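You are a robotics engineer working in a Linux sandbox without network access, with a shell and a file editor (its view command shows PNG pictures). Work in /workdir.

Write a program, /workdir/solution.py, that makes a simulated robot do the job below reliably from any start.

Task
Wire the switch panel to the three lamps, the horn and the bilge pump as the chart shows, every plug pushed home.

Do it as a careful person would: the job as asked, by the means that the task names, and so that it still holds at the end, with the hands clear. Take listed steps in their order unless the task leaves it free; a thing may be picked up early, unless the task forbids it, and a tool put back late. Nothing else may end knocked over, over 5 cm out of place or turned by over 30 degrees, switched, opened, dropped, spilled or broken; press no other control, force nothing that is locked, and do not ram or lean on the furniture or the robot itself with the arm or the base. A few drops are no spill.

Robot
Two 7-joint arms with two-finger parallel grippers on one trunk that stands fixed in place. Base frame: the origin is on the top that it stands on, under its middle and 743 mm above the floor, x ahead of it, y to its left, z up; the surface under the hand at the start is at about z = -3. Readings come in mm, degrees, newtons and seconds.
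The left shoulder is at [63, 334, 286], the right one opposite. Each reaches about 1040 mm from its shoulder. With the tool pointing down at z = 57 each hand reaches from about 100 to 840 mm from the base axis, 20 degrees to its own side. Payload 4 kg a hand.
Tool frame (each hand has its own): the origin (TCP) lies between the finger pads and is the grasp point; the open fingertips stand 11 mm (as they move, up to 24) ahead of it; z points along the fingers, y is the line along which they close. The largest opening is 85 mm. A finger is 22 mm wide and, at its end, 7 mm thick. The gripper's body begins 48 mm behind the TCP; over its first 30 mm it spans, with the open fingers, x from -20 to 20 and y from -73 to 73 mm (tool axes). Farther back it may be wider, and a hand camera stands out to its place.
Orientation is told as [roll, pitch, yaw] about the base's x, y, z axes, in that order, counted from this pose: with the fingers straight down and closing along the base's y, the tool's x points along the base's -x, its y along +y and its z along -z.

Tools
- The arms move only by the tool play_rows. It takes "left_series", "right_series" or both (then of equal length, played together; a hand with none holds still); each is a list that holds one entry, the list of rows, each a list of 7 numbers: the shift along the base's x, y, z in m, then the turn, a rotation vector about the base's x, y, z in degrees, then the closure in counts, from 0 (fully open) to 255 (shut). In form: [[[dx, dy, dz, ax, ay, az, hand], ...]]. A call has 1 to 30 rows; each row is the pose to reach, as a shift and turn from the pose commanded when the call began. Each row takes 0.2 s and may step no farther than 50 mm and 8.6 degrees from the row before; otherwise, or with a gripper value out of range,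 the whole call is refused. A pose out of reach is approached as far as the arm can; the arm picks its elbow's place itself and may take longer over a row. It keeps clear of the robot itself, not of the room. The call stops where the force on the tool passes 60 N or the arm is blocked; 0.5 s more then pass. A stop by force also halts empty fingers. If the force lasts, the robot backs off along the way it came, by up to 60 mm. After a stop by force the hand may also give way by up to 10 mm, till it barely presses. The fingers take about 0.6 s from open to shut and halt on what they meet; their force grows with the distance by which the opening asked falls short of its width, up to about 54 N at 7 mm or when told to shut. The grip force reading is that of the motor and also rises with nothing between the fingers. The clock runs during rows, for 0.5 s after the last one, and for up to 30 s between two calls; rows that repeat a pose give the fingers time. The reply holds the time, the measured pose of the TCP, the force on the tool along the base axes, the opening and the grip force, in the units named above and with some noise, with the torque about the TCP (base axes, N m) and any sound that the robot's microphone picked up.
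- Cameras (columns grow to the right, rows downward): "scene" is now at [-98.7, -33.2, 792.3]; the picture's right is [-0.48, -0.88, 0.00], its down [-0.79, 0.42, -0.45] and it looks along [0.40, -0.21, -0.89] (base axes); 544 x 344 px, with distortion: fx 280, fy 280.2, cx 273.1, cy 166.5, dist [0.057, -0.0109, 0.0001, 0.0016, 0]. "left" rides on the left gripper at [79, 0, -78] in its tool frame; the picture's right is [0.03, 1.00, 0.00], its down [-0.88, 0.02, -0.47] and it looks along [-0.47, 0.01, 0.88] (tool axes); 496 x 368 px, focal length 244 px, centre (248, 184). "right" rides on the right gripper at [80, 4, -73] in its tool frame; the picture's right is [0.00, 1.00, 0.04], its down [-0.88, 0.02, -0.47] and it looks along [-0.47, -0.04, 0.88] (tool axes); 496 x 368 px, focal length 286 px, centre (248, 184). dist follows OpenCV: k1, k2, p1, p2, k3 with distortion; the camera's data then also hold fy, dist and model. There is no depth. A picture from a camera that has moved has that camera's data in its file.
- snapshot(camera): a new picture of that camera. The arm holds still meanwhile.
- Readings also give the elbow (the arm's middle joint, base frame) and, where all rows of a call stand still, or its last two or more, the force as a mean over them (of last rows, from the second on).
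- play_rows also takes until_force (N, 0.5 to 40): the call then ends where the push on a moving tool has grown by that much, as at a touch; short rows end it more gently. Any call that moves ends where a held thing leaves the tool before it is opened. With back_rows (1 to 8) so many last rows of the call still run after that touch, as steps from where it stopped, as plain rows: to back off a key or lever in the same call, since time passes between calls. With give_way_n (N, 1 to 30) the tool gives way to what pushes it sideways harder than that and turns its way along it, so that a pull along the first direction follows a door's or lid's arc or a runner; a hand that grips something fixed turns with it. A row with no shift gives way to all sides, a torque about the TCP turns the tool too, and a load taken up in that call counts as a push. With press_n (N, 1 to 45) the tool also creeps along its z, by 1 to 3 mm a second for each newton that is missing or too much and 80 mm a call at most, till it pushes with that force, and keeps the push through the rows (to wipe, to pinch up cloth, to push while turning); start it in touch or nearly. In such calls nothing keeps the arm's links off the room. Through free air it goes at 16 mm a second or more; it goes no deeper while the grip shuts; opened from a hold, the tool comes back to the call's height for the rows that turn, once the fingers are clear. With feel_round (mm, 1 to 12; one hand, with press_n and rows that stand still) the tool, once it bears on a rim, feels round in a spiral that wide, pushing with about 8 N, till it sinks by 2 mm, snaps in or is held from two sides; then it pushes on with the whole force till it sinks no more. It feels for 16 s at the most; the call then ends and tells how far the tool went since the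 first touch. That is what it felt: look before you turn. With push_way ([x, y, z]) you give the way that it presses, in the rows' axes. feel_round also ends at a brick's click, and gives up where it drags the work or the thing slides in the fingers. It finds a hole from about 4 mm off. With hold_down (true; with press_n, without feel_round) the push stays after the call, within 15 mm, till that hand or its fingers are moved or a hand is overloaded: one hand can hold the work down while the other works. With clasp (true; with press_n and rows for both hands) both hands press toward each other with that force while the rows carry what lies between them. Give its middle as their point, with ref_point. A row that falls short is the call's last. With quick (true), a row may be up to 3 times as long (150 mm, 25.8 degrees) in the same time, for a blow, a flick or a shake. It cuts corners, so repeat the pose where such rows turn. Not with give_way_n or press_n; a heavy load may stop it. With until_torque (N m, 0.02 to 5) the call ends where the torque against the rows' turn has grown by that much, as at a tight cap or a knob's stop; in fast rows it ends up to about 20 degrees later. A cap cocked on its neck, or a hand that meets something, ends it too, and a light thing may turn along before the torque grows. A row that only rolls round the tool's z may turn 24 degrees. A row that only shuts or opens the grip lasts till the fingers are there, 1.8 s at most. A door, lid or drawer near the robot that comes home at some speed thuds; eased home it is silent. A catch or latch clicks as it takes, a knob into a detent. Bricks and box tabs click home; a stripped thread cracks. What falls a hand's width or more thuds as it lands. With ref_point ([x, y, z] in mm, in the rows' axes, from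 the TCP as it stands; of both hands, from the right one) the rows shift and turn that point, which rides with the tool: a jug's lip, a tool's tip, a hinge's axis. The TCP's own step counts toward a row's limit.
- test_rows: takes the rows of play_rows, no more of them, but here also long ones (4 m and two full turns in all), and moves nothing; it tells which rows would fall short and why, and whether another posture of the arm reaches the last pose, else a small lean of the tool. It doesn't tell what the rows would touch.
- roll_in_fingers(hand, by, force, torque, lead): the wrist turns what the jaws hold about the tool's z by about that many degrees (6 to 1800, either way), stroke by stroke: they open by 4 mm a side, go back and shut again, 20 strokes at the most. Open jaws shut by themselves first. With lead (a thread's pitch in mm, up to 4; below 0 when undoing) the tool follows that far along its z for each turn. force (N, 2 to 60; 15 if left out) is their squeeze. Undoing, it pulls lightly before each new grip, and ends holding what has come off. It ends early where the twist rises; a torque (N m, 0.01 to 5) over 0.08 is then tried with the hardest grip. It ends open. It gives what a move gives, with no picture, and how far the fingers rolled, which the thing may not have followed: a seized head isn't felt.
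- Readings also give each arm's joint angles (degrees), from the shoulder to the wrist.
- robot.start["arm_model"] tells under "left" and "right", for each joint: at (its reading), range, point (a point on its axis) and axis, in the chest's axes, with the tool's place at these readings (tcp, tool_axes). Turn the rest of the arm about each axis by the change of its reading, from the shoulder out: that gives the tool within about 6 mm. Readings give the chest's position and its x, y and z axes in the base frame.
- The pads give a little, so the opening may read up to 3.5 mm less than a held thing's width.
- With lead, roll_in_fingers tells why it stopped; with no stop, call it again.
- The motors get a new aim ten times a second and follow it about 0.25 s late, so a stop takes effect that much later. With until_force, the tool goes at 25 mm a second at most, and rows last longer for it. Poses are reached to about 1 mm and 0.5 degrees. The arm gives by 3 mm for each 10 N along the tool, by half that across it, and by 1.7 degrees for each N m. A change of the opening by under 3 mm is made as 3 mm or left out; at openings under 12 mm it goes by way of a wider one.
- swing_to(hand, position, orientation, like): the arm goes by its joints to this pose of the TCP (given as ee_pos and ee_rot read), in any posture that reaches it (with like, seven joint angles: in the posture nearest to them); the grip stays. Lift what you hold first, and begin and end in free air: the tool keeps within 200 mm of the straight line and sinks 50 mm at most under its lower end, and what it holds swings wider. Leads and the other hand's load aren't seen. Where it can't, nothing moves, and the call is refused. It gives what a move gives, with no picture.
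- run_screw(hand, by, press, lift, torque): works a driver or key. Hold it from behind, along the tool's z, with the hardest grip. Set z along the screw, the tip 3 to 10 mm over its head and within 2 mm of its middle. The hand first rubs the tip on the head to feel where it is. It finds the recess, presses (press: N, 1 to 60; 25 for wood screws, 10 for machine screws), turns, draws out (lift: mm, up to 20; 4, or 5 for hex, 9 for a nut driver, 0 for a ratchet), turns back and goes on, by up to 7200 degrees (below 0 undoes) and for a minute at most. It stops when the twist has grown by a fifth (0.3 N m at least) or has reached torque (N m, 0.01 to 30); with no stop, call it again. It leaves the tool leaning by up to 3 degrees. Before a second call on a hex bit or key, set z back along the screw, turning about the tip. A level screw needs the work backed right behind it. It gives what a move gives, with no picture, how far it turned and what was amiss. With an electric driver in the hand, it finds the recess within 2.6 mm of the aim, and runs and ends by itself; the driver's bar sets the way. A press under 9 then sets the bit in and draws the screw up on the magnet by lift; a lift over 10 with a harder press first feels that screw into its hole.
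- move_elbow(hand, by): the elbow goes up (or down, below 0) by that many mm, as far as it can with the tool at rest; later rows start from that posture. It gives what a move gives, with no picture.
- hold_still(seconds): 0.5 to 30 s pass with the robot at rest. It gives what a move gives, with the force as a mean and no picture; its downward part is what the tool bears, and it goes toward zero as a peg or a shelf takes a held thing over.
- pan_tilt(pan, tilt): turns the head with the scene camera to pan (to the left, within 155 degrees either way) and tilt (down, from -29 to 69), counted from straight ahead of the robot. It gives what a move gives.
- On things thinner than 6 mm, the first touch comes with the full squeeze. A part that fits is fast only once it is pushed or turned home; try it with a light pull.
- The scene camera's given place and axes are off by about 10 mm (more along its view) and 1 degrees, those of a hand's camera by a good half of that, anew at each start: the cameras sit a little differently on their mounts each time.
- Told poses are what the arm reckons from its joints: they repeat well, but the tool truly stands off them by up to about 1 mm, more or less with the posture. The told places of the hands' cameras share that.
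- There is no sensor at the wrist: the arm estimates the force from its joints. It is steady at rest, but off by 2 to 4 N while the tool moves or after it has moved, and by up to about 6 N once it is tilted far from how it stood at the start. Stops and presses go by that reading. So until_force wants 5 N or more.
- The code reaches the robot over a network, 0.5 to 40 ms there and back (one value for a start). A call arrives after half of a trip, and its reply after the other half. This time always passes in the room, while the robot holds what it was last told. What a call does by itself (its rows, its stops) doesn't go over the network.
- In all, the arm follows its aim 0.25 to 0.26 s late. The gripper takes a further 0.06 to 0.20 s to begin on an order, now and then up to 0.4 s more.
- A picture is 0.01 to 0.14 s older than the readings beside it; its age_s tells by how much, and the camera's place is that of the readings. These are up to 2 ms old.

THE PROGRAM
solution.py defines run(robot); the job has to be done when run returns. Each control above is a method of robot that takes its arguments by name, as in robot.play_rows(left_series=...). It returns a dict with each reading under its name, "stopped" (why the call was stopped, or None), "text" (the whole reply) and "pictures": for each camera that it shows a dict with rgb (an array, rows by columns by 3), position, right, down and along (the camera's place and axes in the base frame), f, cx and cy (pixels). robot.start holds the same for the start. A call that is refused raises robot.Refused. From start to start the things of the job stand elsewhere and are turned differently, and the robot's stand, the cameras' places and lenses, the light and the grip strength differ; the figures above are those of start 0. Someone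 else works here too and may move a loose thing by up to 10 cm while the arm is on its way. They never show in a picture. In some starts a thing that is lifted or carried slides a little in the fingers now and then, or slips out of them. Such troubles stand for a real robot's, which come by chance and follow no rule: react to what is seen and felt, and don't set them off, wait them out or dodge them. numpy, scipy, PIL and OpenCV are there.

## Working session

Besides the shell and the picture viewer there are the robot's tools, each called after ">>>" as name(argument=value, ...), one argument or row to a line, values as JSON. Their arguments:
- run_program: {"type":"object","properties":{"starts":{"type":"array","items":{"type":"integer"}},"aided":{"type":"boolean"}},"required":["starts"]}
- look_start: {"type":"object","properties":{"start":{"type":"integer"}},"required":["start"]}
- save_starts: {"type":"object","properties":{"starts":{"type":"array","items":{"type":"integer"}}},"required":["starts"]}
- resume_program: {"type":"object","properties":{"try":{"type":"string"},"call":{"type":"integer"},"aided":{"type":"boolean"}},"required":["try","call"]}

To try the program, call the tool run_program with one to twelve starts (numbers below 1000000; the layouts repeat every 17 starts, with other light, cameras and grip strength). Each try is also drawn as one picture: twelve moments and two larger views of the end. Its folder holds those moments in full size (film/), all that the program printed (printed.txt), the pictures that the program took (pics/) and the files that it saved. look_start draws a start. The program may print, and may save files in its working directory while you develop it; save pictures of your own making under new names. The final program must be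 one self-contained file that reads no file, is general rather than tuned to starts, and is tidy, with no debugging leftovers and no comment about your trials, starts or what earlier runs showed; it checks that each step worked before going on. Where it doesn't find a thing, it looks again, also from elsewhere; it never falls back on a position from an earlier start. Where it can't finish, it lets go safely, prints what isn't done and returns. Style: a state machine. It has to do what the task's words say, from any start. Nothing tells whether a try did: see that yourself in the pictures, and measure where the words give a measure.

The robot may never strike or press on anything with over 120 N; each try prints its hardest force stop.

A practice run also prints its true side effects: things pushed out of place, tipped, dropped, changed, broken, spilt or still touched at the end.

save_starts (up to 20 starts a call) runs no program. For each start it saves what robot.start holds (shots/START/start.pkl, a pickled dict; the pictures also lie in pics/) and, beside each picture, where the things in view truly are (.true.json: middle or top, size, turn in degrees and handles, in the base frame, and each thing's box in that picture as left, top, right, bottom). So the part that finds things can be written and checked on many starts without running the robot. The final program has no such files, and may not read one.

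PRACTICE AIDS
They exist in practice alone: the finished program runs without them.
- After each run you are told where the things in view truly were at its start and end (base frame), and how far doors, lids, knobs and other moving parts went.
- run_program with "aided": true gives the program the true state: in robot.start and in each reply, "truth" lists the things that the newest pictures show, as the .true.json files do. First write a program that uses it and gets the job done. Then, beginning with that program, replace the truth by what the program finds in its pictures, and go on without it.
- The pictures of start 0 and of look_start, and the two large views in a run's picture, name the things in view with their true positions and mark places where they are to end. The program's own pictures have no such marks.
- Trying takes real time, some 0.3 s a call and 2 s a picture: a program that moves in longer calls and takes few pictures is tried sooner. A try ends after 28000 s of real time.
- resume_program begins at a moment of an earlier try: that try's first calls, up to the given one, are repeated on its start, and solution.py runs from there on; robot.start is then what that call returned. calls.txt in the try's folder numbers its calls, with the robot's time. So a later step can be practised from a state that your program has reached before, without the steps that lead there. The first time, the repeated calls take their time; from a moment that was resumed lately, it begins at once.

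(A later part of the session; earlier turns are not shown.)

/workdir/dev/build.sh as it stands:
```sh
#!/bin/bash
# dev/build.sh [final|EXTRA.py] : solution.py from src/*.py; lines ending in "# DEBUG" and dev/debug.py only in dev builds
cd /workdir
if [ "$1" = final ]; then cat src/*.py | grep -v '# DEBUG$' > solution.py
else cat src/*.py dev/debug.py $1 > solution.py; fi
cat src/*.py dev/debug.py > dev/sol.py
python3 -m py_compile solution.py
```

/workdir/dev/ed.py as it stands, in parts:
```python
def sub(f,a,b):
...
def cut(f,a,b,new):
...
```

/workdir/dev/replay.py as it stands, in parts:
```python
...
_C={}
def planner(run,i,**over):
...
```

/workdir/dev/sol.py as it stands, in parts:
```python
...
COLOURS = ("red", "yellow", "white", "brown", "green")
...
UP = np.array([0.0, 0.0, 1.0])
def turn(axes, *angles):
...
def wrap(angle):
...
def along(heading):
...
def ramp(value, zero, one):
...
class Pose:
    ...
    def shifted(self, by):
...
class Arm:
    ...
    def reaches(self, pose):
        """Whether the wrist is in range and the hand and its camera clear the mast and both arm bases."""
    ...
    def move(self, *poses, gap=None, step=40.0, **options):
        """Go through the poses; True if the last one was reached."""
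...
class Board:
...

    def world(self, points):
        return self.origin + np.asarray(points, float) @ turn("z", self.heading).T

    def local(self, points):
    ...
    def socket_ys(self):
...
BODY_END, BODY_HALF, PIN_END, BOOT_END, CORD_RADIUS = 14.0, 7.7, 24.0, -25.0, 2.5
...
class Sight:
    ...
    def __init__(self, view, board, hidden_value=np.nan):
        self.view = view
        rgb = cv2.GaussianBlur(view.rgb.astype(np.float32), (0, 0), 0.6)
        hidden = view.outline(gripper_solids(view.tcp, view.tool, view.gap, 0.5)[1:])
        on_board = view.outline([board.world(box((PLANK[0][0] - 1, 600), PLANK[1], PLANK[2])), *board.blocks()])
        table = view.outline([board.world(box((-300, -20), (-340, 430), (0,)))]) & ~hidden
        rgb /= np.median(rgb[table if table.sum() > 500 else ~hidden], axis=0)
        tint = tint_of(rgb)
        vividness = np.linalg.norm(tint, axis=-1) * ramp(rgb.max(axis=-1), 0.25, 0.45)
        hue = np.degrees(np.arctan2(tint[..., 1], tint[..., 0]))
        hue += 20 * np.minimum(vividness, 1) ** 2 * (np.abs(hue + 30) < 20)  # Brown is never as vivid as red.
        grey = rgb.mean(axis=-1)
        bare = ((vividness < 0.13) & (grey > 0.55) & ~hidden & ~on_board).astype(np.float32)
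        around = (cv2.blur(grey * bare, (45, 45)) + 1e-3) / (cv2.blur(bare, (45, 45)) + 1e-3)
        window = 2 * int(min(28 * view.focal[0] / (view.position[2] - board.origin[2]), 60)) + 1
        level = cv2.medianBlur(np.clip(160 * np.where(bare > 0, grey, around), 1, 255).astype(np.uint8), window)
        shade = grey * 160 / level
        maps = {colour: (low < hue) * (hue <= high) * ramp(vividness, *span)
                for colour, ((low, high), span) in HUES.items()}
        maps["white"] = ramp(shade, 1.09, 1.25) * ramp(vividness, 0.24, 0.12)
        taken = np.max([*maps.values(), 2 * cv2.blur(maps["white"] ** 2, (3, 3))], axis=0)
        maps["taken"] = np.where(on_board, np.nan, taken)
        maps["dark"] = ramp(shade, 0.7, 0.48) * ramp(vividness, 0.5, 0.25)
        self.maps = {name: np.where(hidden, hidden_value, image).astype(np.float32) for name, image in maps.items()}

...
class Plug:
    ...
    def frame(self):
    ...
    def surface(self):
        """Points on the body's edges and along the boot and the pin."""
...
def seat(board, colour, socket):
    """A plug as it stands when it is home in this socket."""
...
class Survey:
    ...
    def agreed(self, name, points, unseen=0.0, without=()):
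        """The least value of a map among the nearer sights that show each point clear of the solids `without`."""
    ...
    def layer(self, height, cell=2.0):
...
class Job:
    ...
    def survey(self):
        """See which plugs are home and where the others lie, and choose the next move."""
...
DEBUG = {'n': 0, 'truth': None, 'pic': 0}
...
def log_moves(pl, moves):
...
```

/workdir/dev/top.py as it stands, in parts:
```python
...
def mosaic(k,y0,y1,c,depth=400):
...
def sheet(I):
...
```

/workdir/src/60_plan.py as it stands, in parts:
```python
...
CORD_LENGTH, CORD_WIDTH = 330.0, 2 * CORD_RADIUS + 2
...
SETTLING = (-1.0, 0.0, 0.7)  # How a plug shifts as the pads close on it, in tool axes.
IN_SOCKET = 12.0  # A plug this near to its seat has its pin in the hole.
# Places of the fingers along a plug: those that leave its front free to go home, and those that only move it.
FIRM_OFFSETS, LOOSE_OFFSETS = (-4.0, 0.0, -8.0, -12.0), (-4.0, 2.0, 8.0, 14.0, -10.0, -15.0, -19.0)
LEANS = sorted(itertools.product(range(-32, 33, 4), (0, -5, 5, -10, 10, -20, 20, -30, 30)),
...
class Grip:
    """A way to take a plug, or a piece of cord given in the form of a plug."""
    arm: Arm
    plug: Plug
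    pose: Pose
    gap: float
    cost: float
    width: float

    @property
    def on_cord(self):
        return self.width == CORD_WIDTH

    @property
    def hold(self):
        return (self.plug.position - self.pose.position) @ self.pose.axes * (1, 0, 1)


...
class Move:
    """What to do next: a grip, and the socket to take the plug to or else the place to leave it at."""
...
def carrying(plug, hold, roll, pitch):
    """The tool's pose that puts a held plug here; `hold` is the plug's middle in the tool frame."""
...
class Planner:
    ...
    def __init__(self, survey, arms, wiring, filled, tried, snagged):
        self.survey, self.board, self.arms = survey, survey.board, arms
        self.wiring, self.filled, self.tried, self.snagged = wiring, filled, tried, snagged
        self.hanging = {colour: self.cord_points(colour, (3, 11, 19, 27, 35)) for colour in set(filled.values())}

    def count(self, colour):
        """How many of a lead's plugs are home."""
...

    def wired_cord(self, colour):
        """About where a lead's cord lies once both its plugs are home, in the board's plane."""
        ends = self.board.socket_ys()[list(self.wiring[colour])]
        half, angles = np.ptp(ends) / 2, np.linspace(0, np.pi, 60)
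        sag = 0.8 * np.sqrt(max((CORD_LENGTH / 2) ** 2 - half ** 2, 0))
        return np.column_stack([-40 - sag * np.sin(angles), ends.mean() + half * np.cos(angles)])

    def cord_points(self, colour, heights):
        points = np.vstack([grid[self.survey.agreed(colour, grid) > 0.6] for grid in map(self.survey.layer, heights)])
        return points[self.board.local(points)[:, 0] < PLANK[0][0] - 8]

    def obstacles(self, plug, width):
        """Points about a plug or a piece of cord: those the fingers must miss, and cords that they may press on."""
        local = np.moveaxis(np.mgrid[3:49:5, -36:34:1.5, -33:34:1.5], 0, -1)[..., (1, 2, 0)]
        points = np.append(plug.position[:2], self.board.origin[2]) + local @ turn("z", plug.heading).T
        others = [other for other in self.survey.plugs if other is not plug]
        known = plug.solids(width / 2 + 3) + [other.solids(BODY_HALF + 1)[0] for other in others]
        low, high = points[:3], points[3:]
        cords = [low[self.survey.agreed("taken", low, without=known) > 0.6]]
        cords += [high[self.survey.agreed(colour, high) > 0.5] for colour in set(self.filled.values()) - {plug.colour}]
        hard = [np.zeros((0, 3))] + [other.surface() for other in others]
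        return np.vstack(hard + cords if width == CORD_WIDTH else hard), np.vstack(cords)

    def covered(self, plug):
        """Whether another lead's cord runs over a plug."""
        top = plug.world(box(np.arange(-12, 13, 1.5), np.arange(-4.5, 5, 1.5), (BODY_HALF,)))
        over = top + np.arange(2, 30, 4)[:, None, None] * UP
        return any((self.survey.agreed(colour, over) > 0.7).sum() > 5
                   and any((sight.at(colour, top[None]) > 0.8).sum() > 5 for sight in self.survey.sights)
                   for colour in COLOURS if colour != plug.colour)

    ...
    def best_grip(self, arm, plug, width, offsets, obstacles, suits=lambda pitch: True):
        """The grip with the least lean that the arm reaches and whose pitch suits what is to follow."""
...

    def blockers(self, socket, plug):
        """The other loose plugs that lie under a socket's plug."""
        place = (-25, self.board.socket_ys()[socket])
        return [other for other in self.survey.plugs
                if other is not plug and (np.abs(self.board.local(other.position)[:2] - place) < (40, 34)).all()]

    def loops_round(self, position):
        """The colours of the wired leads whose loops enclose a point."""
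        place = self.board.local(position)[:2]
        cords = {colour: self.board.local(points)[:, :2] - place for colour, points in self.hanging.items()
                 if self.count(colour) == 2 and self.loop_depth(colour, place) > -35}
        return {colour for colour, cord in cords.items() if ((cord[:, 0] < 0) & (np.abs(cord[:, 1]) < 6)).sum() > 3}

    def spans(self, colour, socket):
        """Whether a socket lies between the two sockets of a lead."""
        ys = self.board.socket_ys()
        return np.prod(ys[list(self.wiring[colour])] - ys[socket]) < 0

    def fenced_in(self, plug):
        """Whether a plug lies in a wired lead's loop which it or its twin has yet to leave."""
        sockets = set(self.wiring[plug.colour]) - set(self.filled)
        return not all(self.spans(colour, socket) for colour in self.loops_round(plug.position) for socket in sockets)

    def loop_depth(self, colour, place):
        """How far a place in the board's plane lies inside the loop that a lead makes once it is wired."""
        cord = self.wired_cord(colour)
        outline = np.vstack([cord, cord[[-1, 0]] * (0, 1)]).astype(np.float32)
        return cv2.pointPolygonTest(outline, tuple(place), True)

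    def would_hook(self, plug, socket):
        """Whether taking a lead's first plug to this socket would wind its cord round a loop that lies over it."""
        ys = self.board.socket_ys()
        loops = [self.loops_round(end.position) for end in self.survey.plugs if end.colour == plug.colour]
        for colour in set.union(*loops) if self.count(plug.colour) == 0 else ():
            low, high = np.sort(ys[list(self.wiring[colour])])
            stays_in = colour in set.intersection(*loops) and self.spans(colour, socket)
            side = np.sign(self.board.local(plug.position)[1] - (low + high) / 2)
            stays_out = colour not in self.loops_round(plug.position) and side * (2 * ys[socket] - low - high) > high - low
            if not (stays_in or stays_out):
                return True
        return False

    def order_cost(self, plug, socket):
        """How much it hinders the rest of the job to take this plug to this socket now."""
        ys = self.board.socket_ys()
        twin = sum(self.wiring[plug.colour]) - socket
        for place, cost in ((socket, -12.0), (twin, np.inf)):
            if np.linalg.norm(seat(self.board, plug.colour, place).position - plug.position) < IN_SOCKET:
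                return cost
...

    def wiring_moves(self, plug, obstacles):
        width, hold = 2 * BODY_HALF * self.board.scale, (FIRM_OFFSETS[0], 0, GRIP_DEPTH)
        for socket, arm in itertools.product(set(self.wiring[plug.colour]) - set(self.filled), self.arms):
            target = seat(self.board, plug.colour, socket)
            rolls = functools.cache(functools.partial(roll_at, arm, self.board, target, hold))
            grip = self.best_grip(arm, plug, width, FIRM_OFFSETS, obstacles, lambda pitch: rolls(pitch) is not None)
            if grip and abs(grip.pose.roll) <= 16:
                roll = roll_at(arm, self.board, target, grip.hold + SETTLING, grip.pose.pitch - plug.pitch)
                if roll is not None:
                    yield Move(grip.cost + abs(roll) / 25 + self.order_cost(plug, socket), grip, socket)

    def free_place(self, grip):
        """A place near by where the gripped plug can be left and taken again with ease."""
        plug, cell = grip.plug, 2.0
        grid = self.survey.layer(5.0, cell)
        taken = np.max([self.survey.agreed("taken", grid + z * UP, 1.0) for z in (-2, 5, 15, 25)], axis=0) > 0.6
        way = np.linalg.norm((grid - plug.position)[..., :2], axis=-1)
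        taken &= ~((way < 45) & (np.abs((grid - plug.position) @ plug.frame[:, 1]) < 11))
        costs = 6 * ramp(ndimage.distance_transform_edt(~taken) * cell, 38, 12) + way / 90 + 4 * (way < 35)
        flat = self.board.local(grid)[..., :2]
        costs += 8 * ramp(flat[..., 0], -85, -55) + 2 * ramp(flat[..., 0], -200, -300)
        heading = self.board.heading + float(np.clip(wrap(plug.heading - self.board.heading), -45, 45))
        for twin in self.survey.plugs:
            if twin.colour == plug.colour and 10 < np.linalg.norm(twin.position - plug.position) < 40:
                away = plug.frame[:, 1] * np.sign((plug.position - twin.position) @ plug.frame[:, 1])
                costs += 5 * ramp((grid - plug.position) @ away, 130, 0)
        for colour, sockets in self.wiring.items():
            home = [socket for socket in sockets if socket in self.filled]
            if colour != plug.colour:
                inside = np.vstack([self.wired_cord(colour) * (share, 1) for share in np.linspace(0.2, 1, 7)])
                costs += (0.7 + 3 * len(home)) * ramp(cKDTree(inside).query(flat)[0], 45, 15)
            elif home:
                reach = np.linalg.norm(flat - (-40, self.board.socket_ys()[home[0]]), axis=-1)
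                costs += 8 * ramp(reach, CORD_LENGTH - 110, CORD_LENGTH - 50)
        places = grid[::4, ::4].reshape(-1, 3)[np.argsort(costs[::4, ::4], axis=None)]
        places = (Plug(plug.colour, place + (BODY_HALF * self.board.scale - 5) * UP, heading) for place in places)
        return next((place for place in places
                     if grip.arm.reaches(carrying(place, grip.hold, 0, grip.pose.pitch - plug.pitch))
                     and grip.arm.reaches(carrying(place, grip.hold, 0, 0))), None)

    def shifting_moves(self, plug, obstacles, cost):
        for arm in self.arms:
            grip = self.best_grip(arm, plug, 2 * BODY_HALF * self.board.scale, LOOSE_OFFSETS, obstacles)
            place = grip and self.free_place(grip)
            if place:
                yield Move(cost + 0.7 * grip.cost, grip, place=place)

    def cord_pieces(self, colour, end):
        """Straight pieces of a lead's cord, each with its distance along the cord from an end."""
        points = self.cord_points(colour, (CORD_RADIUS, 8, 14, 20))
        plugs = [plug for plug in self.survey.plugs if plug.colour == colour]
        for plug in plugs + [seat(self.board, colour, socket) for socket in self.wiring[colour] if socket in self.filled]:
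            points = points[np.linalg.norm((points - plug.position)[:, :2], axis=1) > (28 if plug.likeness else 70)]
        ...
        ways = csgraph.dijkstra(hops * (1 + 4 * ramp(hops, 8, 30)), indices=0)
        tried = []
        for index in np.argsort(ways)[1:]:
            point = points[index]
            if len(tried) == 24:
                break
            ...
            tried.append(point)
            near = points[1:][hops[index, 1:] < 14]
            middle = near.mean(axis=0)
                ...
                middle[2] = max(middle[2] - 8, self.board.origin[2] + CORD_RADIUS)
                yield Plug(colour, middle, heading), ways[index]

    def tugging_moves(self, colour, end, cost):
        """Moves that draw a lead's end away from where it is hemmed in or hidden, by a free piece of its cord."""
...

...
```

View /workdir/view/sv.png

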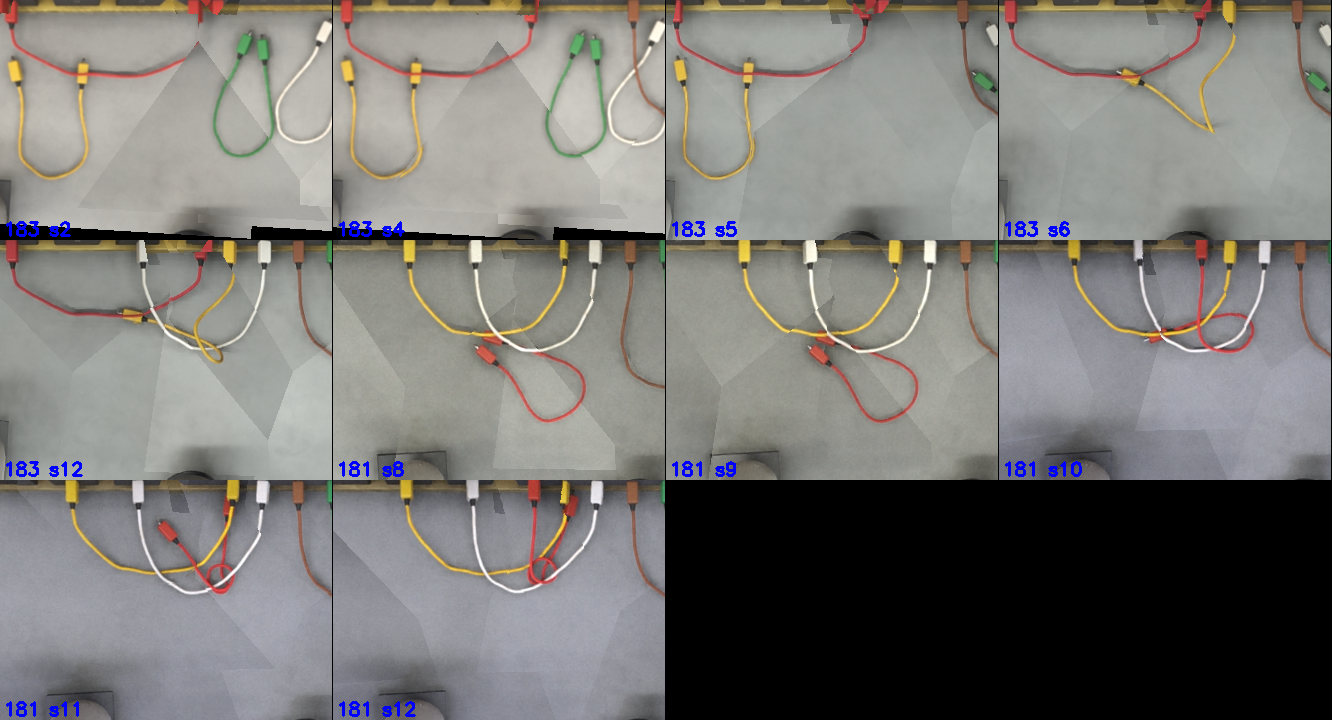

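```bash
cd /workdir && cat dev/ed.py && cat > /tmp/e1.py <<'EOF'
import sys; sys.path.insert(0,'dev')
from ed import *
sub('60','''IN_SOCKET = 12.0  # A plug this near to its seat has its pin in the hole.
''','''IN_SOCKET = 12.0  # A plug this near to its seat has its pin in the hole.
LOOP_MARGIN = 30.0  # A plug this far from a wired lead's loop lies free.
''')
cut('60','    def wired_cord(self, colour):','    def cord_points(','''    def outside_loop(self, colour, points):
        """How far points lie outside the patch of table that a lead hangs over once it is wired."""
        ends = self.board.socket_ys()[list(self.wiring[colour])]
        sag = 0.4 * np.sqrt(max(CORD_LENGTH ** 2 - np.ptp(ends) ** 2, 0))
        x, y, _ = np.moveaxis(self.board.local(points), -1, 0)
        return np.maximum(BOOT_END - BODY_END - sag - x, np.abs(y - ends.mean()) - np.ptp(ends) / 2)

    def seated(self, colour):
        return [seat(self.board, colour, socket) for socket in self.wiring[colour] if socket in self.filled]

''')
sub('60','''        self.hanging = {colour: self.cord_points(colour, (3, 11, 19, 27, 35)) for colour in set(filled.values())}
''','''        self.hanging = {colour: self.cord_points(colour, (3, 11, 19, 27, 35)) for colour in set(filled.values())}
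        self.ends = survey.plugs + [end for colour in COLOURS for end in self.hidden_end(colour)]
''')
sub('60','''    def obstacles(self, plug, width):''','''    def along_cord(self, plug):
        """Points of a plug's cord, and how far along the cord each lies from the plug."""
        points = self.cord_points(plug.colour, (CORD_RADIUS, 8, 14, 20, 27))
        points = np.vstack([plug.boot, points[::1 + len(points) // 1500]])
        hops = distance_matrix(points[:, :2], points[:, :2]) + 0.01
        return points[1:], csgraph.dijkstra(hops * (1 + 4 * ramp(hops, 8, 30)), indices=0)[1:]

    def hidden_end(self, colour):
        """The likeliest place of a plug that is not seen, if there is one: the far end of its cord."""
        known = [plug for plug in self.survey.plugs if plug.colour == colour] + self.seated(colour)
        if len(known) == 2:
            return []
        if known:
            points, ways = self.along_cord(known[0])
            order = np.argsort(ways * (ways < 1.5 * CORD_LENGTH))
        else:
            points = self.cord_points(colour, (CORD_RADIUS, 8))
            order = np.argsort(self.board.local(points)[:, 0])
        return [Plug(colour, point, self.board.heading) for point in points[order[-1:]]]

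    def obstacles(self, plug, width):''')
sub('60','''        """Whether another lead's cord runs over a plug."""
''','''        """Whether a plug is hidden or another lead's cord runs over it."""
        if not plug.likeness:
            return True
''')
cut('60','    def blockers(','    def spans(','''    def blockers(self, socket, plug):
        """The other loose plugs that lie under a socket's plug."""
        place = (-25, self.board.socket_ys()[socket])
        return [other for other in self.survey.plugs
                if other is not plug and (np.abs(self.board.local(other.position)[:2] - place) < (40, 34)).all()]

    def in_the_way(self, colour):
        """The loose plugs that a lead would bury if it were wired now."""
        return [end for end in self.ends
                if end.colour != colour and self.outside_loop(colour, end.position) < LOOP_MARGIN]

    def loops_round(self, plug):
        """The wired leads whose loops enclose a plug or piece of cord, but for those that its lead was laid over."""
        order = list(self.filled.values())
        later = order[order.index(plug.colour):] if plug.colour in order else order
        cords = {colour: self.board.local(self.hanging[colour]) - self.board.local(plug.position) for colour in later
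                 if self.count(colour) == 2 and self.outside_loop(colour, plug.position) < LOOP_MARGIN}
        return {colour for colour, cord in cords.items() if ((cord[:, 0] < 0) & (np.abs(cord[:, 1]) < 6)).sum() > 3}

''')
cut('60','    def fenced_in(','    def wiring_moves(','''    def fenced_in(self, plug):
        """Whether a plug lies under a wired lead's loop which it or its twin has yet to leave."""
        sockets = set(self.wiring[plug.colour]) - set(self.filled)
        return not all(self.spans(colour, socket) for colour in self.loops_round(plug) for socket in sockets)

    def buried(self, plug):
        return self.covered(plug) or self.fenced_in(plug)

    def order_cost(self, plug, socket):
        """How much it hinders the rest of the job to take this plug to this socket now."""
        ys = self.board.socket_ys()
        other_socket = sum(self.wiring[plug.colour]) - socket
        for place, cost in ((socket, -12.0), (other_socket, np.inf)):
            if np.linalg.norm(seat(self.board, plug.colour, place).position - plug.position) < IN_SOCKET:
                return cost
        cost = 8.0 * len(self.blockers(socket, plug)) + 6.0 * self.fenced_in(plug) + 20.0 * self.covered(plug)
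        if other_socket in self.filled:
            return cost - 6
        twin = next((end for end in self.ends if end.colour == plug.colour and end is not plug), None)
        if twin is None or self.buried(twin) or self.fenced_in(plug):
            cost += 12.0
        if twin:
            # The cord must not cross itself, and the twin must not end up under this plug.
            side = np.sign(ys[socket] - ys[other_socket])
            ahead = plug.frame[:, 0] + twin.frame[:, 0] + 0.5 * along(self.board.heading)
            cost += 2.0 * ramp(np.cross(ahead, plug.position - twin.position)[2] * side, 20, -20)
            cost += 5.0 * ramp((ys[socket] - self.board.local(twin.position)[1]) * side, 130, 20)
        return cost + 9.0 * len(self.in_the_way(plug.colour))

''')
cut('60','    def free_place(','    def shifting_moves(','''    def free_place(self, grip):
        """A place near by, clear of the other leads' loops, where the gripped plug can be left and taken again."""
        plug, cell = grip.plug, 2.0
        grid = self.survey.layer(5.0, cell)
        taken = np.max([self.survey.agreed("taken", grid + z * UP, 1.0) for z in (-2, 5, 15, 25)], axis=0) > 0.6
        cord, ways = self.along_cord(plug)
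        going_along = cKDTree(np.vstack([cord[ways < CORD_LENGTH / 2], plug.surface()])[:, :2])
        taken &= going_along.query(grid[..., :2])[0] > 9
        way = np.linalg.norm((grid - plug.position)[..., :2], axis=-1)
        depth = -self.board.local(grid)[..., 0]
        costs = way / 90 + 4 * (way < 35) + 8 * ramp(depth, 130, 55) + 2 * ramp(depth, 220, 320)
        for other in self.survey.plugs:
            apart = np.linalg.norm(other.position - plug.position)
            taken |= (np.linalg.norm((grid - other.position)[..., :2], axis=-1) < BODY_END) & (apart > 10)
            if other.colour == plug.colour and apart > 10:
                away = plug.frame[:, 1] * np.sign((plug.position - other.position) @ plug.frame[:, 1])
                costs += 3 * ramp((grid - other.position) @ away, 70, 0)
        costs += 6 * ramp(ndimage.distance_transform_edt(~taken) * cell, 38, 12)
        for colour in set(COLOURS) - {plug.colour}:
            costs += (5 + 2 * self.count(colour)) * ramp(self.outside_loop(colour, grid), 2 * LOOP_MARGIN, LOOP_MARGIN)
        for twin in self.seated(plug.colour):
            costs += 8 * ramp(np.linalg.norm(grid - twin.boot, axis=-1), CORD_LENGTH - 90, CORD_LENGTH - 40)
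        heading = self.board.heading + float(np.clip(wrap(plug.heading - self.board.heading), -45, 45))
        places = grid[::4, ::4].reshape(-1, 3)[np.argsort(costs[::4, ::4], axis=None)]
        places = (Plug(plug.colour, place + (BODY_HALF * self.board.scale - 5) * UP, heading) for place in places)
        return next((place for place in places
                     if grip.arm.reaches(carrying(place, grip.hold, 0, grip.pose.pitch - plug.pitch))
                     and grip.arm.reaches(carrying(place, grip.hold, 0, 0))), None)

''')
cut('60','    def cord_pieces(','        tried = []','''    def cord_pieces(self, end):
        """Straight pieces of the cord of a lead's end, each with its distance along the cord from that end."""
        points, ways = self.along_cord(end)
        for plug in [plug for plug in self.ends if plug.colour == end.colour] + self.seated(end.colour):
            keep_off = 70 if self.board.local(plug.position)[0] > -20 else 28
            apart = np.linalg.norm((points - plug.position)[:, :2], axis=1) > keep_off
            points, ways = points[apart], ways[apart]
''')
sub('60','for index in np.argsort(ways)[1:]:','for index in np.argsort(ways):')
sub('60','near = points[1:][hops[index, 1:] < 14]','near = points[np.linalg.norm((points - point)[:, :2], axis=1) < 14]')
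sub('60','yield Plug(colour, middle, heading), ways[index]','yield Plug(end.colour, middle, heading), ways[index]')
s=open('src/60_plan.py').read()
s=s[:s.index('    def tugging_moves(')]+'''    def tugging_moves(self, end, cost):
        """Moves that draw a lead's end away from where it is hemmed in or hidden, by a free piece of its cord."""
        others = [points for colour, points in self.hanging.items() if colour != end.colour]
        others = cKDTree(np.vstack(others + [self.board.origin])[:, :2])
        lengths = np.arange(10.0, 151.0, 5.0)
        wanted = np.clip(self.board.local(end.position)[0] + 200, 50, lengths[-1])
        for piece, way in self.cord_pieces(end):
            paths = piece.position + turn("z", np.arange(0, 360, 20))[:, None, :, 0] * lengths[:, None]
            depth = -self.board.local(paths)[..., 0]
            free = (others.query(paths[..., :2])[0] > 19) & (depth > 55) & (depth < 320)
            for twin in self.seated(end.colour):
                slack = max(0.8 * (CORD_LENGTH - way), np.linalg.norm(piece.position - twin.boot))
                free &= np.linalg.norm(paths - twin.boot, axis=-1) < slack
            drawn = np.linalg.norm(paths - end.boot, axis=-1) - np.linalg.norm(piece.position - end.boot)
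            gains = np.cumprod(free, axis=1) * (drawn + depth - depth[:, 0].mean()) / 2
            gains = (np.minimum(gains, wanted) - 0.05 * lengths).ravel()
            if gains.max() < 20:
                continue
            places = paths.reshape(-1, 3)
            obstacles = self.obstacles(piece, CORD_WIDTH)
            effort = cost + way / 100 + 8 * bool(self.loops_round(piece))
            for arm in self.arms:
                grip = self.best_grip(arm, piece, CORD_WIDTH, (0.0,), obstacles)
                for index in np.argsort(-gains)[:(gains >= 20).sum()] if grip else ():
                    if arm.reaches(grip.pose.shifted(places[index] - piece.position)):
                        yield Move(effort + grip.cost + 2 * (1 - gains[index] / wanted), grip,
                                   place=replace(piece, position=places[index]))
                        break

    def next_move(self, active):
        """The cheapest move; changing from the `active` arm costs a little."""
        moves, to_clear = [], []
        obstacles = {id(plug): self.obstacles(plug, 2 * BODY_HALF * self.board.scale) for plug in self.survey.plugs}
        for plug in self.ends:
            begun = self.count(plug.colour) > 0
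            direct = list(self.wiring_moves(plug, obstacles[id(plug)])) if plug.likeness else []
            moves += direct
            if self.buried(plug) or min((move.grip.cost for move in direct), default=np.inf) > 3:
                to_clear.append((-2.5 if begun else 3.5, plug))
            elif begun:
                to_clear += [(-2.5, other) for other in self.blockers(direct[0].socket, plug)]
            else:
                others = self.in_the_way(plug.colour)
                to_clear += [(2.0 + len(others), other) for other in others]
        cleared = set()
        for cost, plug in sorted(to_clear, key=lambda entry: entry[0]):
            cost += 0.5 * max(sum(grip.plug.colour == plug.colour for grip in self.tried) - 2, 0)
            if id(plug) not in cleared and all(cost < move.cost for move in moves):
                cleared.add(id(plug))
                if not self.buried(plug):
                    moves += self.shifting_moves(plug, obstacles[id(plug)], cost)
                if all(cost + 1.5 < move.cost for move in moves):
                    moves += self.tugging_moves(plug, cost + 0.5)
        log_moves(self, moves)  # DEBUG
        return min(moves, key=lambda move: move.cost + 0.15 * (move.grip.arm is not active), default=None)
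'''
open('src/60_plan.py','w').write(s)
sub('50','''    def world(self, points):
        return self.position + points @ self.frame.T
''','''    @property
    def boot(self):
        return self.position + BOOT_END * self.frame[:, 0]

    def world(self, points):
        return self.position + points @ self.frame.T
''')
sub('50','''        maps["white"] = ramp(shade, 1.09, 1.25) * ramp(vividness, 0.24, 0.12)
''','''        ridge = cv2.morphologyEx(cv2.GaussianBlur(shade, (0, 0), 0.6), cv2.MORPH_TOPHAT, np.ones((9, 9)))
        thin_line = cv2.dilate(ramp(ridge, 0.04, 0.1) * ramp(shade, 1.0, 1.06), np.ones((2, 2)))
        maps["white"] = np.maximum(ramp(shade, 1.09, 1.25), thin_line) * ramp(vividness, 0.24, 0.12)
''')
EOF
python3 /tmp/e1.py && dev/build.sh && cat > dev/whites.py <<'EOF'
import sys; sys.path.insert(0,'dev')
from top import *
from replay import planner
I=[]
for a in sys.argv[2:]:
    r,i=a.split(':');P,k=planner(r,int(i));im=mosaic(k,-330,420,1.5,360)//2
    for z,col in ((8,(255,255,0)),(2.5,(0,255,255))):
        for x,y,_ in P.board.local(P.cord_points(sys.argv[1],(z,))): cv2.circle(im,(int((420-y)/1.5),int((10-x)/1.5)),0,col,-1)
    for e in P.ends:
        x,y,_=P.board.local(e.position);cv2.circle(im,(int((420-y)/1.5),int((10-x)/1.5)),14,(255,255,255) if e.likeness else (255,0,255),1)
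    cv2.putText(im,a[9:],(3,im.shape[0]-5),0,0.6,(0,0,255),2);I.append(im)
sheet(I)
EOF
python3 dev/whites.py white 021_start173:0 021_start173:24 021_start172:14 021_start182:0 021_start183:6 021_start181:10
```

```text
def sub(f,a,b):
    f='/workdir/'+f if '/' in f else __import__('glob').glob('/workdir/src/'+f+'*')[0]
    s=open(f).read(); assert s.count(a)==1,(f,a[:60],s.count(a)); open(f,'w').write(s.replace(a,b))
def cut(f,a,b,new):
    f=__import__('glob').glob('/workdir/src/'+f+'*')[0]
    s=open(f).read(); i=s.index(a); j=s.index(b,i) if b else len(s); open(f,'w').write(s[:i]+new+s[j:])
```

View /workdir/view/sv.png

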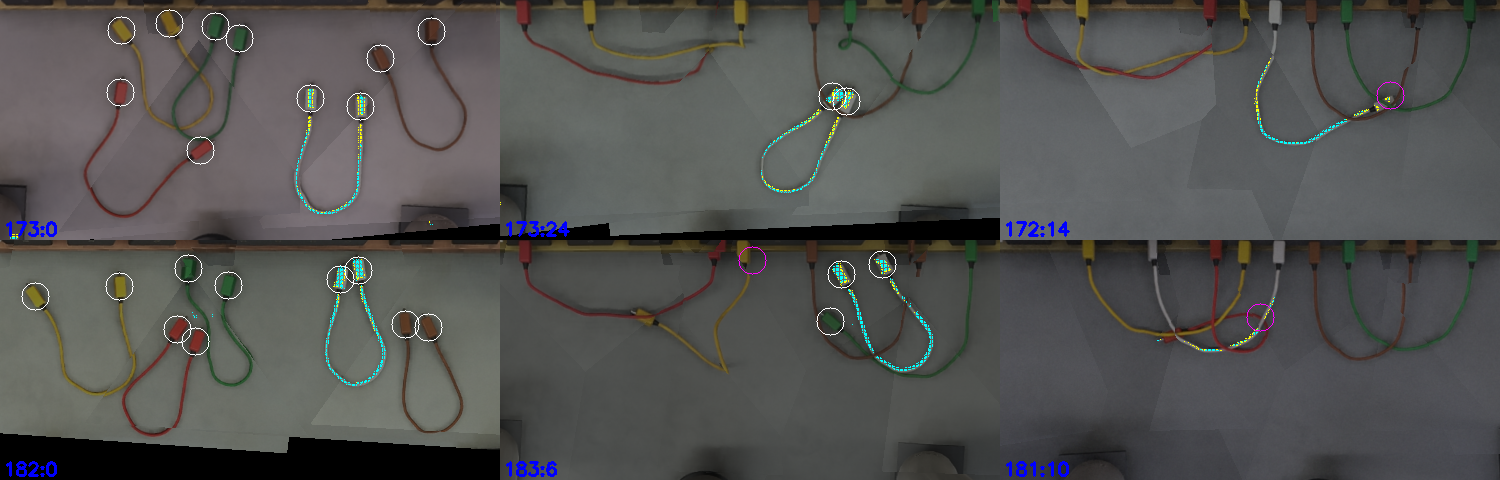

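```bash
cd /workdir && cat > /tmp/e2.py <<'EOF'
import sys; sys.path.insert(0,'dev')
from ed import *
cut('60','    def along_cord(','    def obstacles(','''    def known(self, colour):
        return [plug for plug in self.survey.plugs if plug.colour == colour] + self.seated(colour)

    def along_cord(self, plug):
        """Points of a plug's cord, and how far along the cord each lies from the plug."""
        points = self.cord_points(plug.colour, (CORD_RADIUS, 8, 14, 20, 27, 35))
        for known in self.known(plug.colour):
            points = points[np.linalg.norm((points - known.position)[:, :2], axis=1) > -BOOT_END]
        points = np.vstack([plug.boot, points[::1 + len(points) // 1500]])
        hops = distance_matrix(points[:, :2], points[:, :2]) + 0.01
        ways = csgraph.dijkstra(hops * (1 + 2 * ramp(hops, 8, 30)), indices=0)
        return points[1:], ways[1:]

    def hidden_end(self, colour):
        """The likeliest place of a plug that is not seen, if any: where its colour lies thick at the cord's far end."""
        known = self.known(colour)
        if len(known) == 2:
            return []
        if known:
            points, ways = self.along_cord(known[0])
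        else:
            points = self.cord_points(colour, (CORD_RADIUS, 8, 14))
            ways = CORD_LENGTH + self.board.local(points)[:, 0]
        thickness = (distance_matrix(points, points) < 10).sum(axis=1)
        order = np.argsort((np.minimum(ways, CORD_LENGTH) + 3 * thickness) * (ways < 1.6 * CORD_LENGTH))
        return [Plug(colour, point, self.board.heading) for point in points[order[-1:]]]

''')
cut('60','        for plug in [plug for plug in self.ends if plug.colour == end.colour] + self.seated','        tried = []','''        for plug, distance in [(end, 28)] + [(twin, 70) for twin in self.seated(end.colour)]:
            apart = np.linalg.norm((points - plug.position)[:, :2], axis=1) > distance
            points, ways = points[apart], ways[apart]
''')
EOF
python3 /tmp/e2.py && dev/build.sh && python3 dev/whites.py white 021_start173:4 021_start183:5 021_start172:14 021_start183:6 021_start183:12 021_start181:10 021_start181:8 021_start181:12 021_start186:13; python3 dev/replay.py 021_start173:{4,24} 021_start183:{5,6,12} 021_start172:{8,14} 021_start181:{8,10,11,12} 021_start186:13 2>&1 | cut -c1-150
```

```text
021_start173:4 0.8s [3, 8, 9] 6
    -0.2 l g(-108,-227,2 h24 p0 L0.00) w7 a0 g21 r0 p0 c0.7 -> g(-199,-255,2 h24 p0 L0.00)
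    -0.1 r g(-108,-227,2 h24 p0 L0.00) w7 a0 g21 r0 p5 c0.7 -> g(-142,-373,2 h24 p0 L0.00)
021_start173:24 1.2s [0, 1, 3, 4, 5, 6, 8, 9] 2
    5.1 l w(-193,-76,2 h-24 p0 L0.00) w7 a0 g21 r0 p0 c0.6 -> w(-249,-52,2 h-24 p0 L0.00)
    5.1 r w(-180,-26,2 h-62 p0 L0.00) w7 a0 g21 r0 p0 c0.5 -> w(-239,28,2 h-62 p0 L0.00)
021_start183:5 0.7s [0, 3, 5, 8, 9] 4
    2.6 l w(-119,-219,2 h33 p0 L0.00) w7 a0 g21 r0 p0 c0.7 -> w(-155,-245,2 h33 p0 L0.00)
    2.9 l w(-132,-224,2 h14 p0 L0.00) w7 a0 g21 r0 p0 c1.0 -> w(-167,-222,2 h14 p0 L0.00)
021_start183:6 1.1s [0, 1, 3, 5, 8, 9] 3
    -2.1 r w(-42,-92,7 h29 p0 L0.84) w15 a-4 g29 r0 p0 c0.5 -> w(-198,20,8 h29 p0 L0.00)
    -2.0 l w(-42,-92,7 h29 p0 L0.84) w15 a-4 g29 r0 p0 c0.7 -> w(-222,-92,8 h29 p0 L0.00)
021_start183:12 0.3s [0, 1, 2, 3, 4, 5, 7, 8, 9] 0
021_start172:8 0.4s [0, 1, 3, 5, 6, 8, 9] 3
    1.3 l w(-120,-213,2 h16 p0 L0.00) w7 a0 g21 r0 p0 c0.6 -> w(-164,-216,2 h16 p0 L0.00)
    1.5 l w(-133,-215,2 h-3 p0 L0.00) w7 a0 g21 r0 p0 c0.5 -> w(-163,-217,2 h-3 p0 L0.00)
021_start172:14 0.5s [0, 1, 2, 3, 4, 5, 6, 8, 9] 0
    7.1 l w(-183,-76,2 h-60 p0 L0.00) w7 a0 g21 r0 p0 c6.6 -> w(-167,59,2 h-60 p0 L0.00)
    7.2 l w(-190,-63,2 h-57 p0 L0.00) w7 a0 g21 r0 p0 c6.6 -> w(-175,71,2 h-57 p0 L0.00)
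021_start181:8 0.1s [1, 2, 3, 4, 6, 7, 9] 2
    -4.7 l b(-152,-232,8 h-71 p0 L0.79) w15 a-4 g29 r0 p0 c1.3 -> 8
    -4.5 r b(-152,-232,8 h-71 p0 L0.79) w15 a-4 g27 r-4 p-5 c1.5 -> 8
021_start181:10 0.3s [0, 1, 2, 3, 4, 6, 7, 8, 9] 0
021_start181:11 0.7s [1, 2, 3, 4, 6, 7, 8, 9] 1
    18.5 l r(-67,150,8 h43 p0 L0.88) w15 a-4 g29 r0 p0 c0.5 -> 5
    19.5 r r(-67,150,8 h43 p0 L0.88) w15 a-4 g29 r0 p0 c0.7 -> 5
021_start181:12 0.3s [0, 1, 2, 3, 4, 6, 7, 8, 9] 0
021_start186:13 0.3s [0, 1, 2, 3, 4, 6, 7, 8, 9] 1
    1.4 l r(-168,51,2 h-36 p0 L0.00) w7 a-0 g18 r0 p0 c0.7 -> r(-197,137,2 h-36 p0 L0.00)
    1.4 r r(-168,51,2 h-36 p0 L0.00) w7 a-0 g18 r0 p0 c0.7 -> r(-197,137,2 h-36 p0 L0.00)
```

View /workdir/view/sv.png

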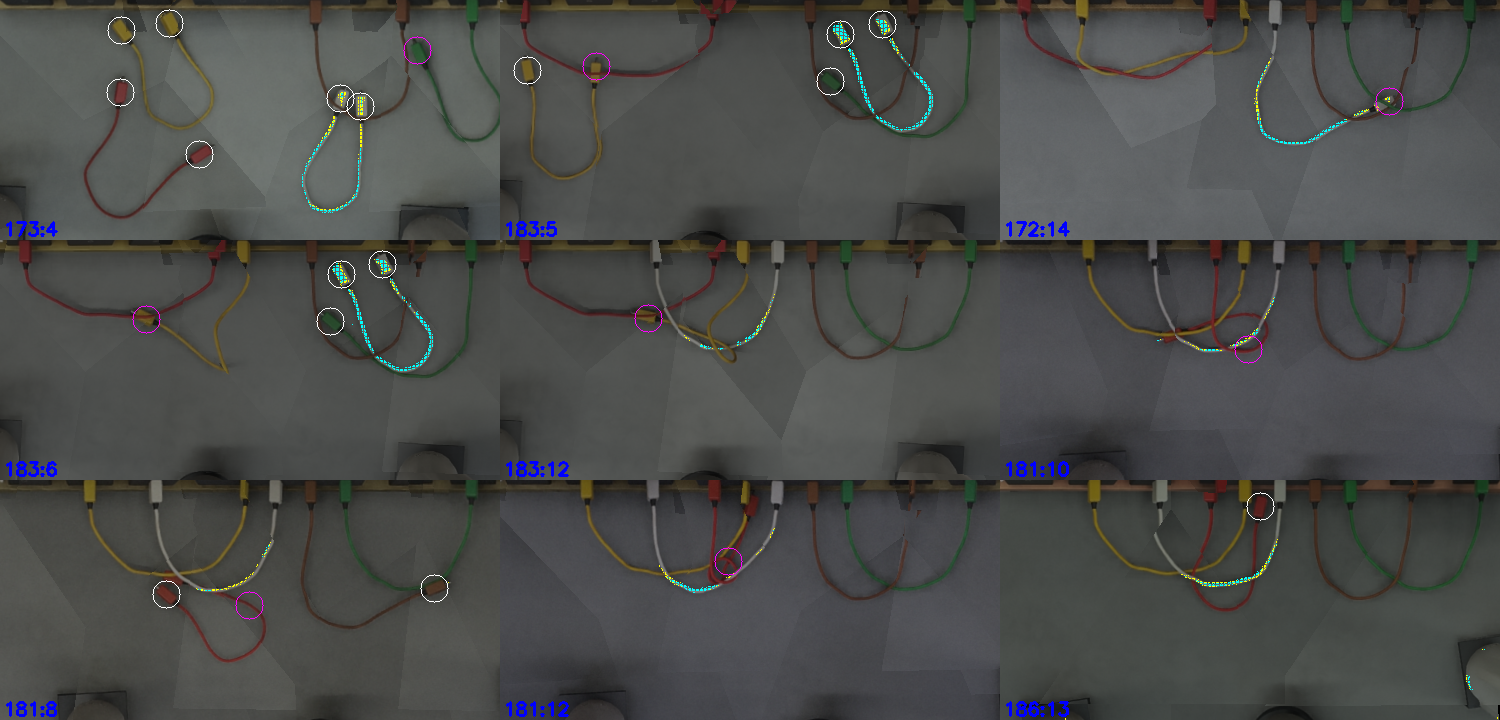

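```bash
cd /workdir && ls dev | tr '\n' ' '; echo; python3 dev/replay.py 021_start{170,171,172,173,175,181,182,183,185,186}:0 2>&1 | cut -c1-150 | sed 's/ p0 L0.00//g' | awk 'NR%3!=0'; cat dev/t_all.py; python3 dev/t_all.py 021 2>&1 | tail -14 | cut -c1-200
```

```text
build.sh collect.py data7.py debug.py e_elbow.py ed.py ev.py ev.sh exp_base.py geo.py ins.py loops.py mont.py mv.py replay.py sol.py sum.py sv.py t1.py t_all.py t_board.py t_chart.py t_close.py t_col.py t_hue.py t_lay.py t_p2.py t_p3.py t_plan0.py t_plug.py t_rect.py t_ring.py t_sight.py top.py tugs.py twins.py whites.py x1.py x2.py 
021_start170:0 4.0s [] 10
    4.4 r w(-75,-20,8 h40 p0 L0.84) w15 a-4 g29 r0 p0 c0.5 -> w(-206,140,8 h40)
021_start171:0 0.9s [] 10
    3.4 l g(-78,71,8 h-4 p0 L0.88) w16 a-4 g30 r0 p0 c0.5 -> g(-206,68,8 h-4)
021_start172:0 0.8s [] 9
    3.5 l g(-98,145,8 h39 p0 L0.89) w15 a-4 g29 r0 p0 c0.7 -> g(-206,148,8 h39)
021_start173:0 1.6s [] 10
    4.4 r w(-138,-45,8 h-4 p0 L0.88) w16 a-4 g30 r0 p0 c0.5 -> w(-198,12,8 h-4)
021_start175:0 2.6s [] 10
    4.4 l y(-46,231,8 h4 p0 L0.86) w15 a-4 g29 r0 p0 c0.5 -> y(-214,124,8 h4)
021_start181:0 0.9s [] 10
    3.4 l r(-136,160,8 h72 p0 L0.89) w15 a-4 g27 r0 p0 c0.6 -> r(-206,52,8 h45)
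021_start182:0 1.5s [] 10
    4.8 r w(-49,-91,8 h-9 p0 L0.91) w15 a-4 g25 r0 p0 c1.2 -> w(-222,-12,8 h-9)
021_start183:0 2.9s [] 10
    4.3 l y(-99,277,7 h-5 p0 L0.83) w15 a-4 g29 r0 p0 c0.5 -> y(-198,140,8 h-5)
021_start185:0 1.8s [] 10
    4.4 r w(-129,-118,8 h-19 p0 L0.86) w15 a-4 g29 r0 p0 c0.5 -> w(-222,-116,8 h-19)
021_start186:0 1.8s [] 10
    4.3 r w(-107,-111,8 h-3 p0 L0.86) w15 a-4 g29 r0 p0 c0.5 -> w(-222,-68,8 h-3)
# all kept surveys: plugs found vs truth
import sys,glob;sys.path.insert(0,'dev')
from replay import *
from multiprocessing import Pool
def one(r):
    r=r[5:];out=[];n=0;bad=0
    K=[k for k in kept('runs/'+r) if k['tag']=='survey']
    for i in range(min(len(K),14)):
        P,k=planner(r,i);T=[t for t in k['truth'] or [] if t['name'].endswith(' plug')];n+=1
        miss=[s for s,c in k['filled'].items() if is_missing(P.survey.sights[:4],seat(P.board,c,s))]
        tot=len(P.survey.plugs)+len(k['filled'])
        wrong=[p.colour[0] for p in P.survey.plugs if sum(t['name']==p.colour+' plug' for t in T)==2 and min(np.linalg.norm(t['centre']-p.position) for t in T if t['name']==p.colour+' plug')>7]
        if miss or tot!=10: out.append(f"s{i}:{tot}{miss or ''}")
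    return r,n,out
if __name__=='__main__':
    for x in Pool(4).map(one,sorted(sum([glob.glob(f'runs/{a}_*') for a in sys.argv[1:]],[]))): print(*x)
021_start170 14 []
021_start171 14 ['s8:9']
021_start172 14 ['s0:9', 's1:9', 's3:9', 's4:8', 's5:9', 's7:9', 's12:9']
021_start173 14 ['s4:9', 's6:9', 's7:9', 's9:9', 's10:9', 's11:9', 's12:9', 's13:9']
021_start175 14 ['s1:9', 's11:9', 's12:9', 's13:9']
021_start181 14 ['s3:9', 's5:9', 's6:8', 's7:9', 's8:9', 's9:9', 's10:9', 's11:9', 's12:9', 's13:9']
021_start182 14 ['s7:9', 's8:9', 's9:8', 's10:8']
021_start183 14 ['s3:9', 's5:9', 's6:9', 's7:9', 's8:9', 's9:9', 's10:9', 's11:9', 's12:9', 's13:9']
021_start185 13 []
021_start186 14 ['s7:9', 's8:9', 's9:9', 's10:9', 's11:9', 's12:9']
```

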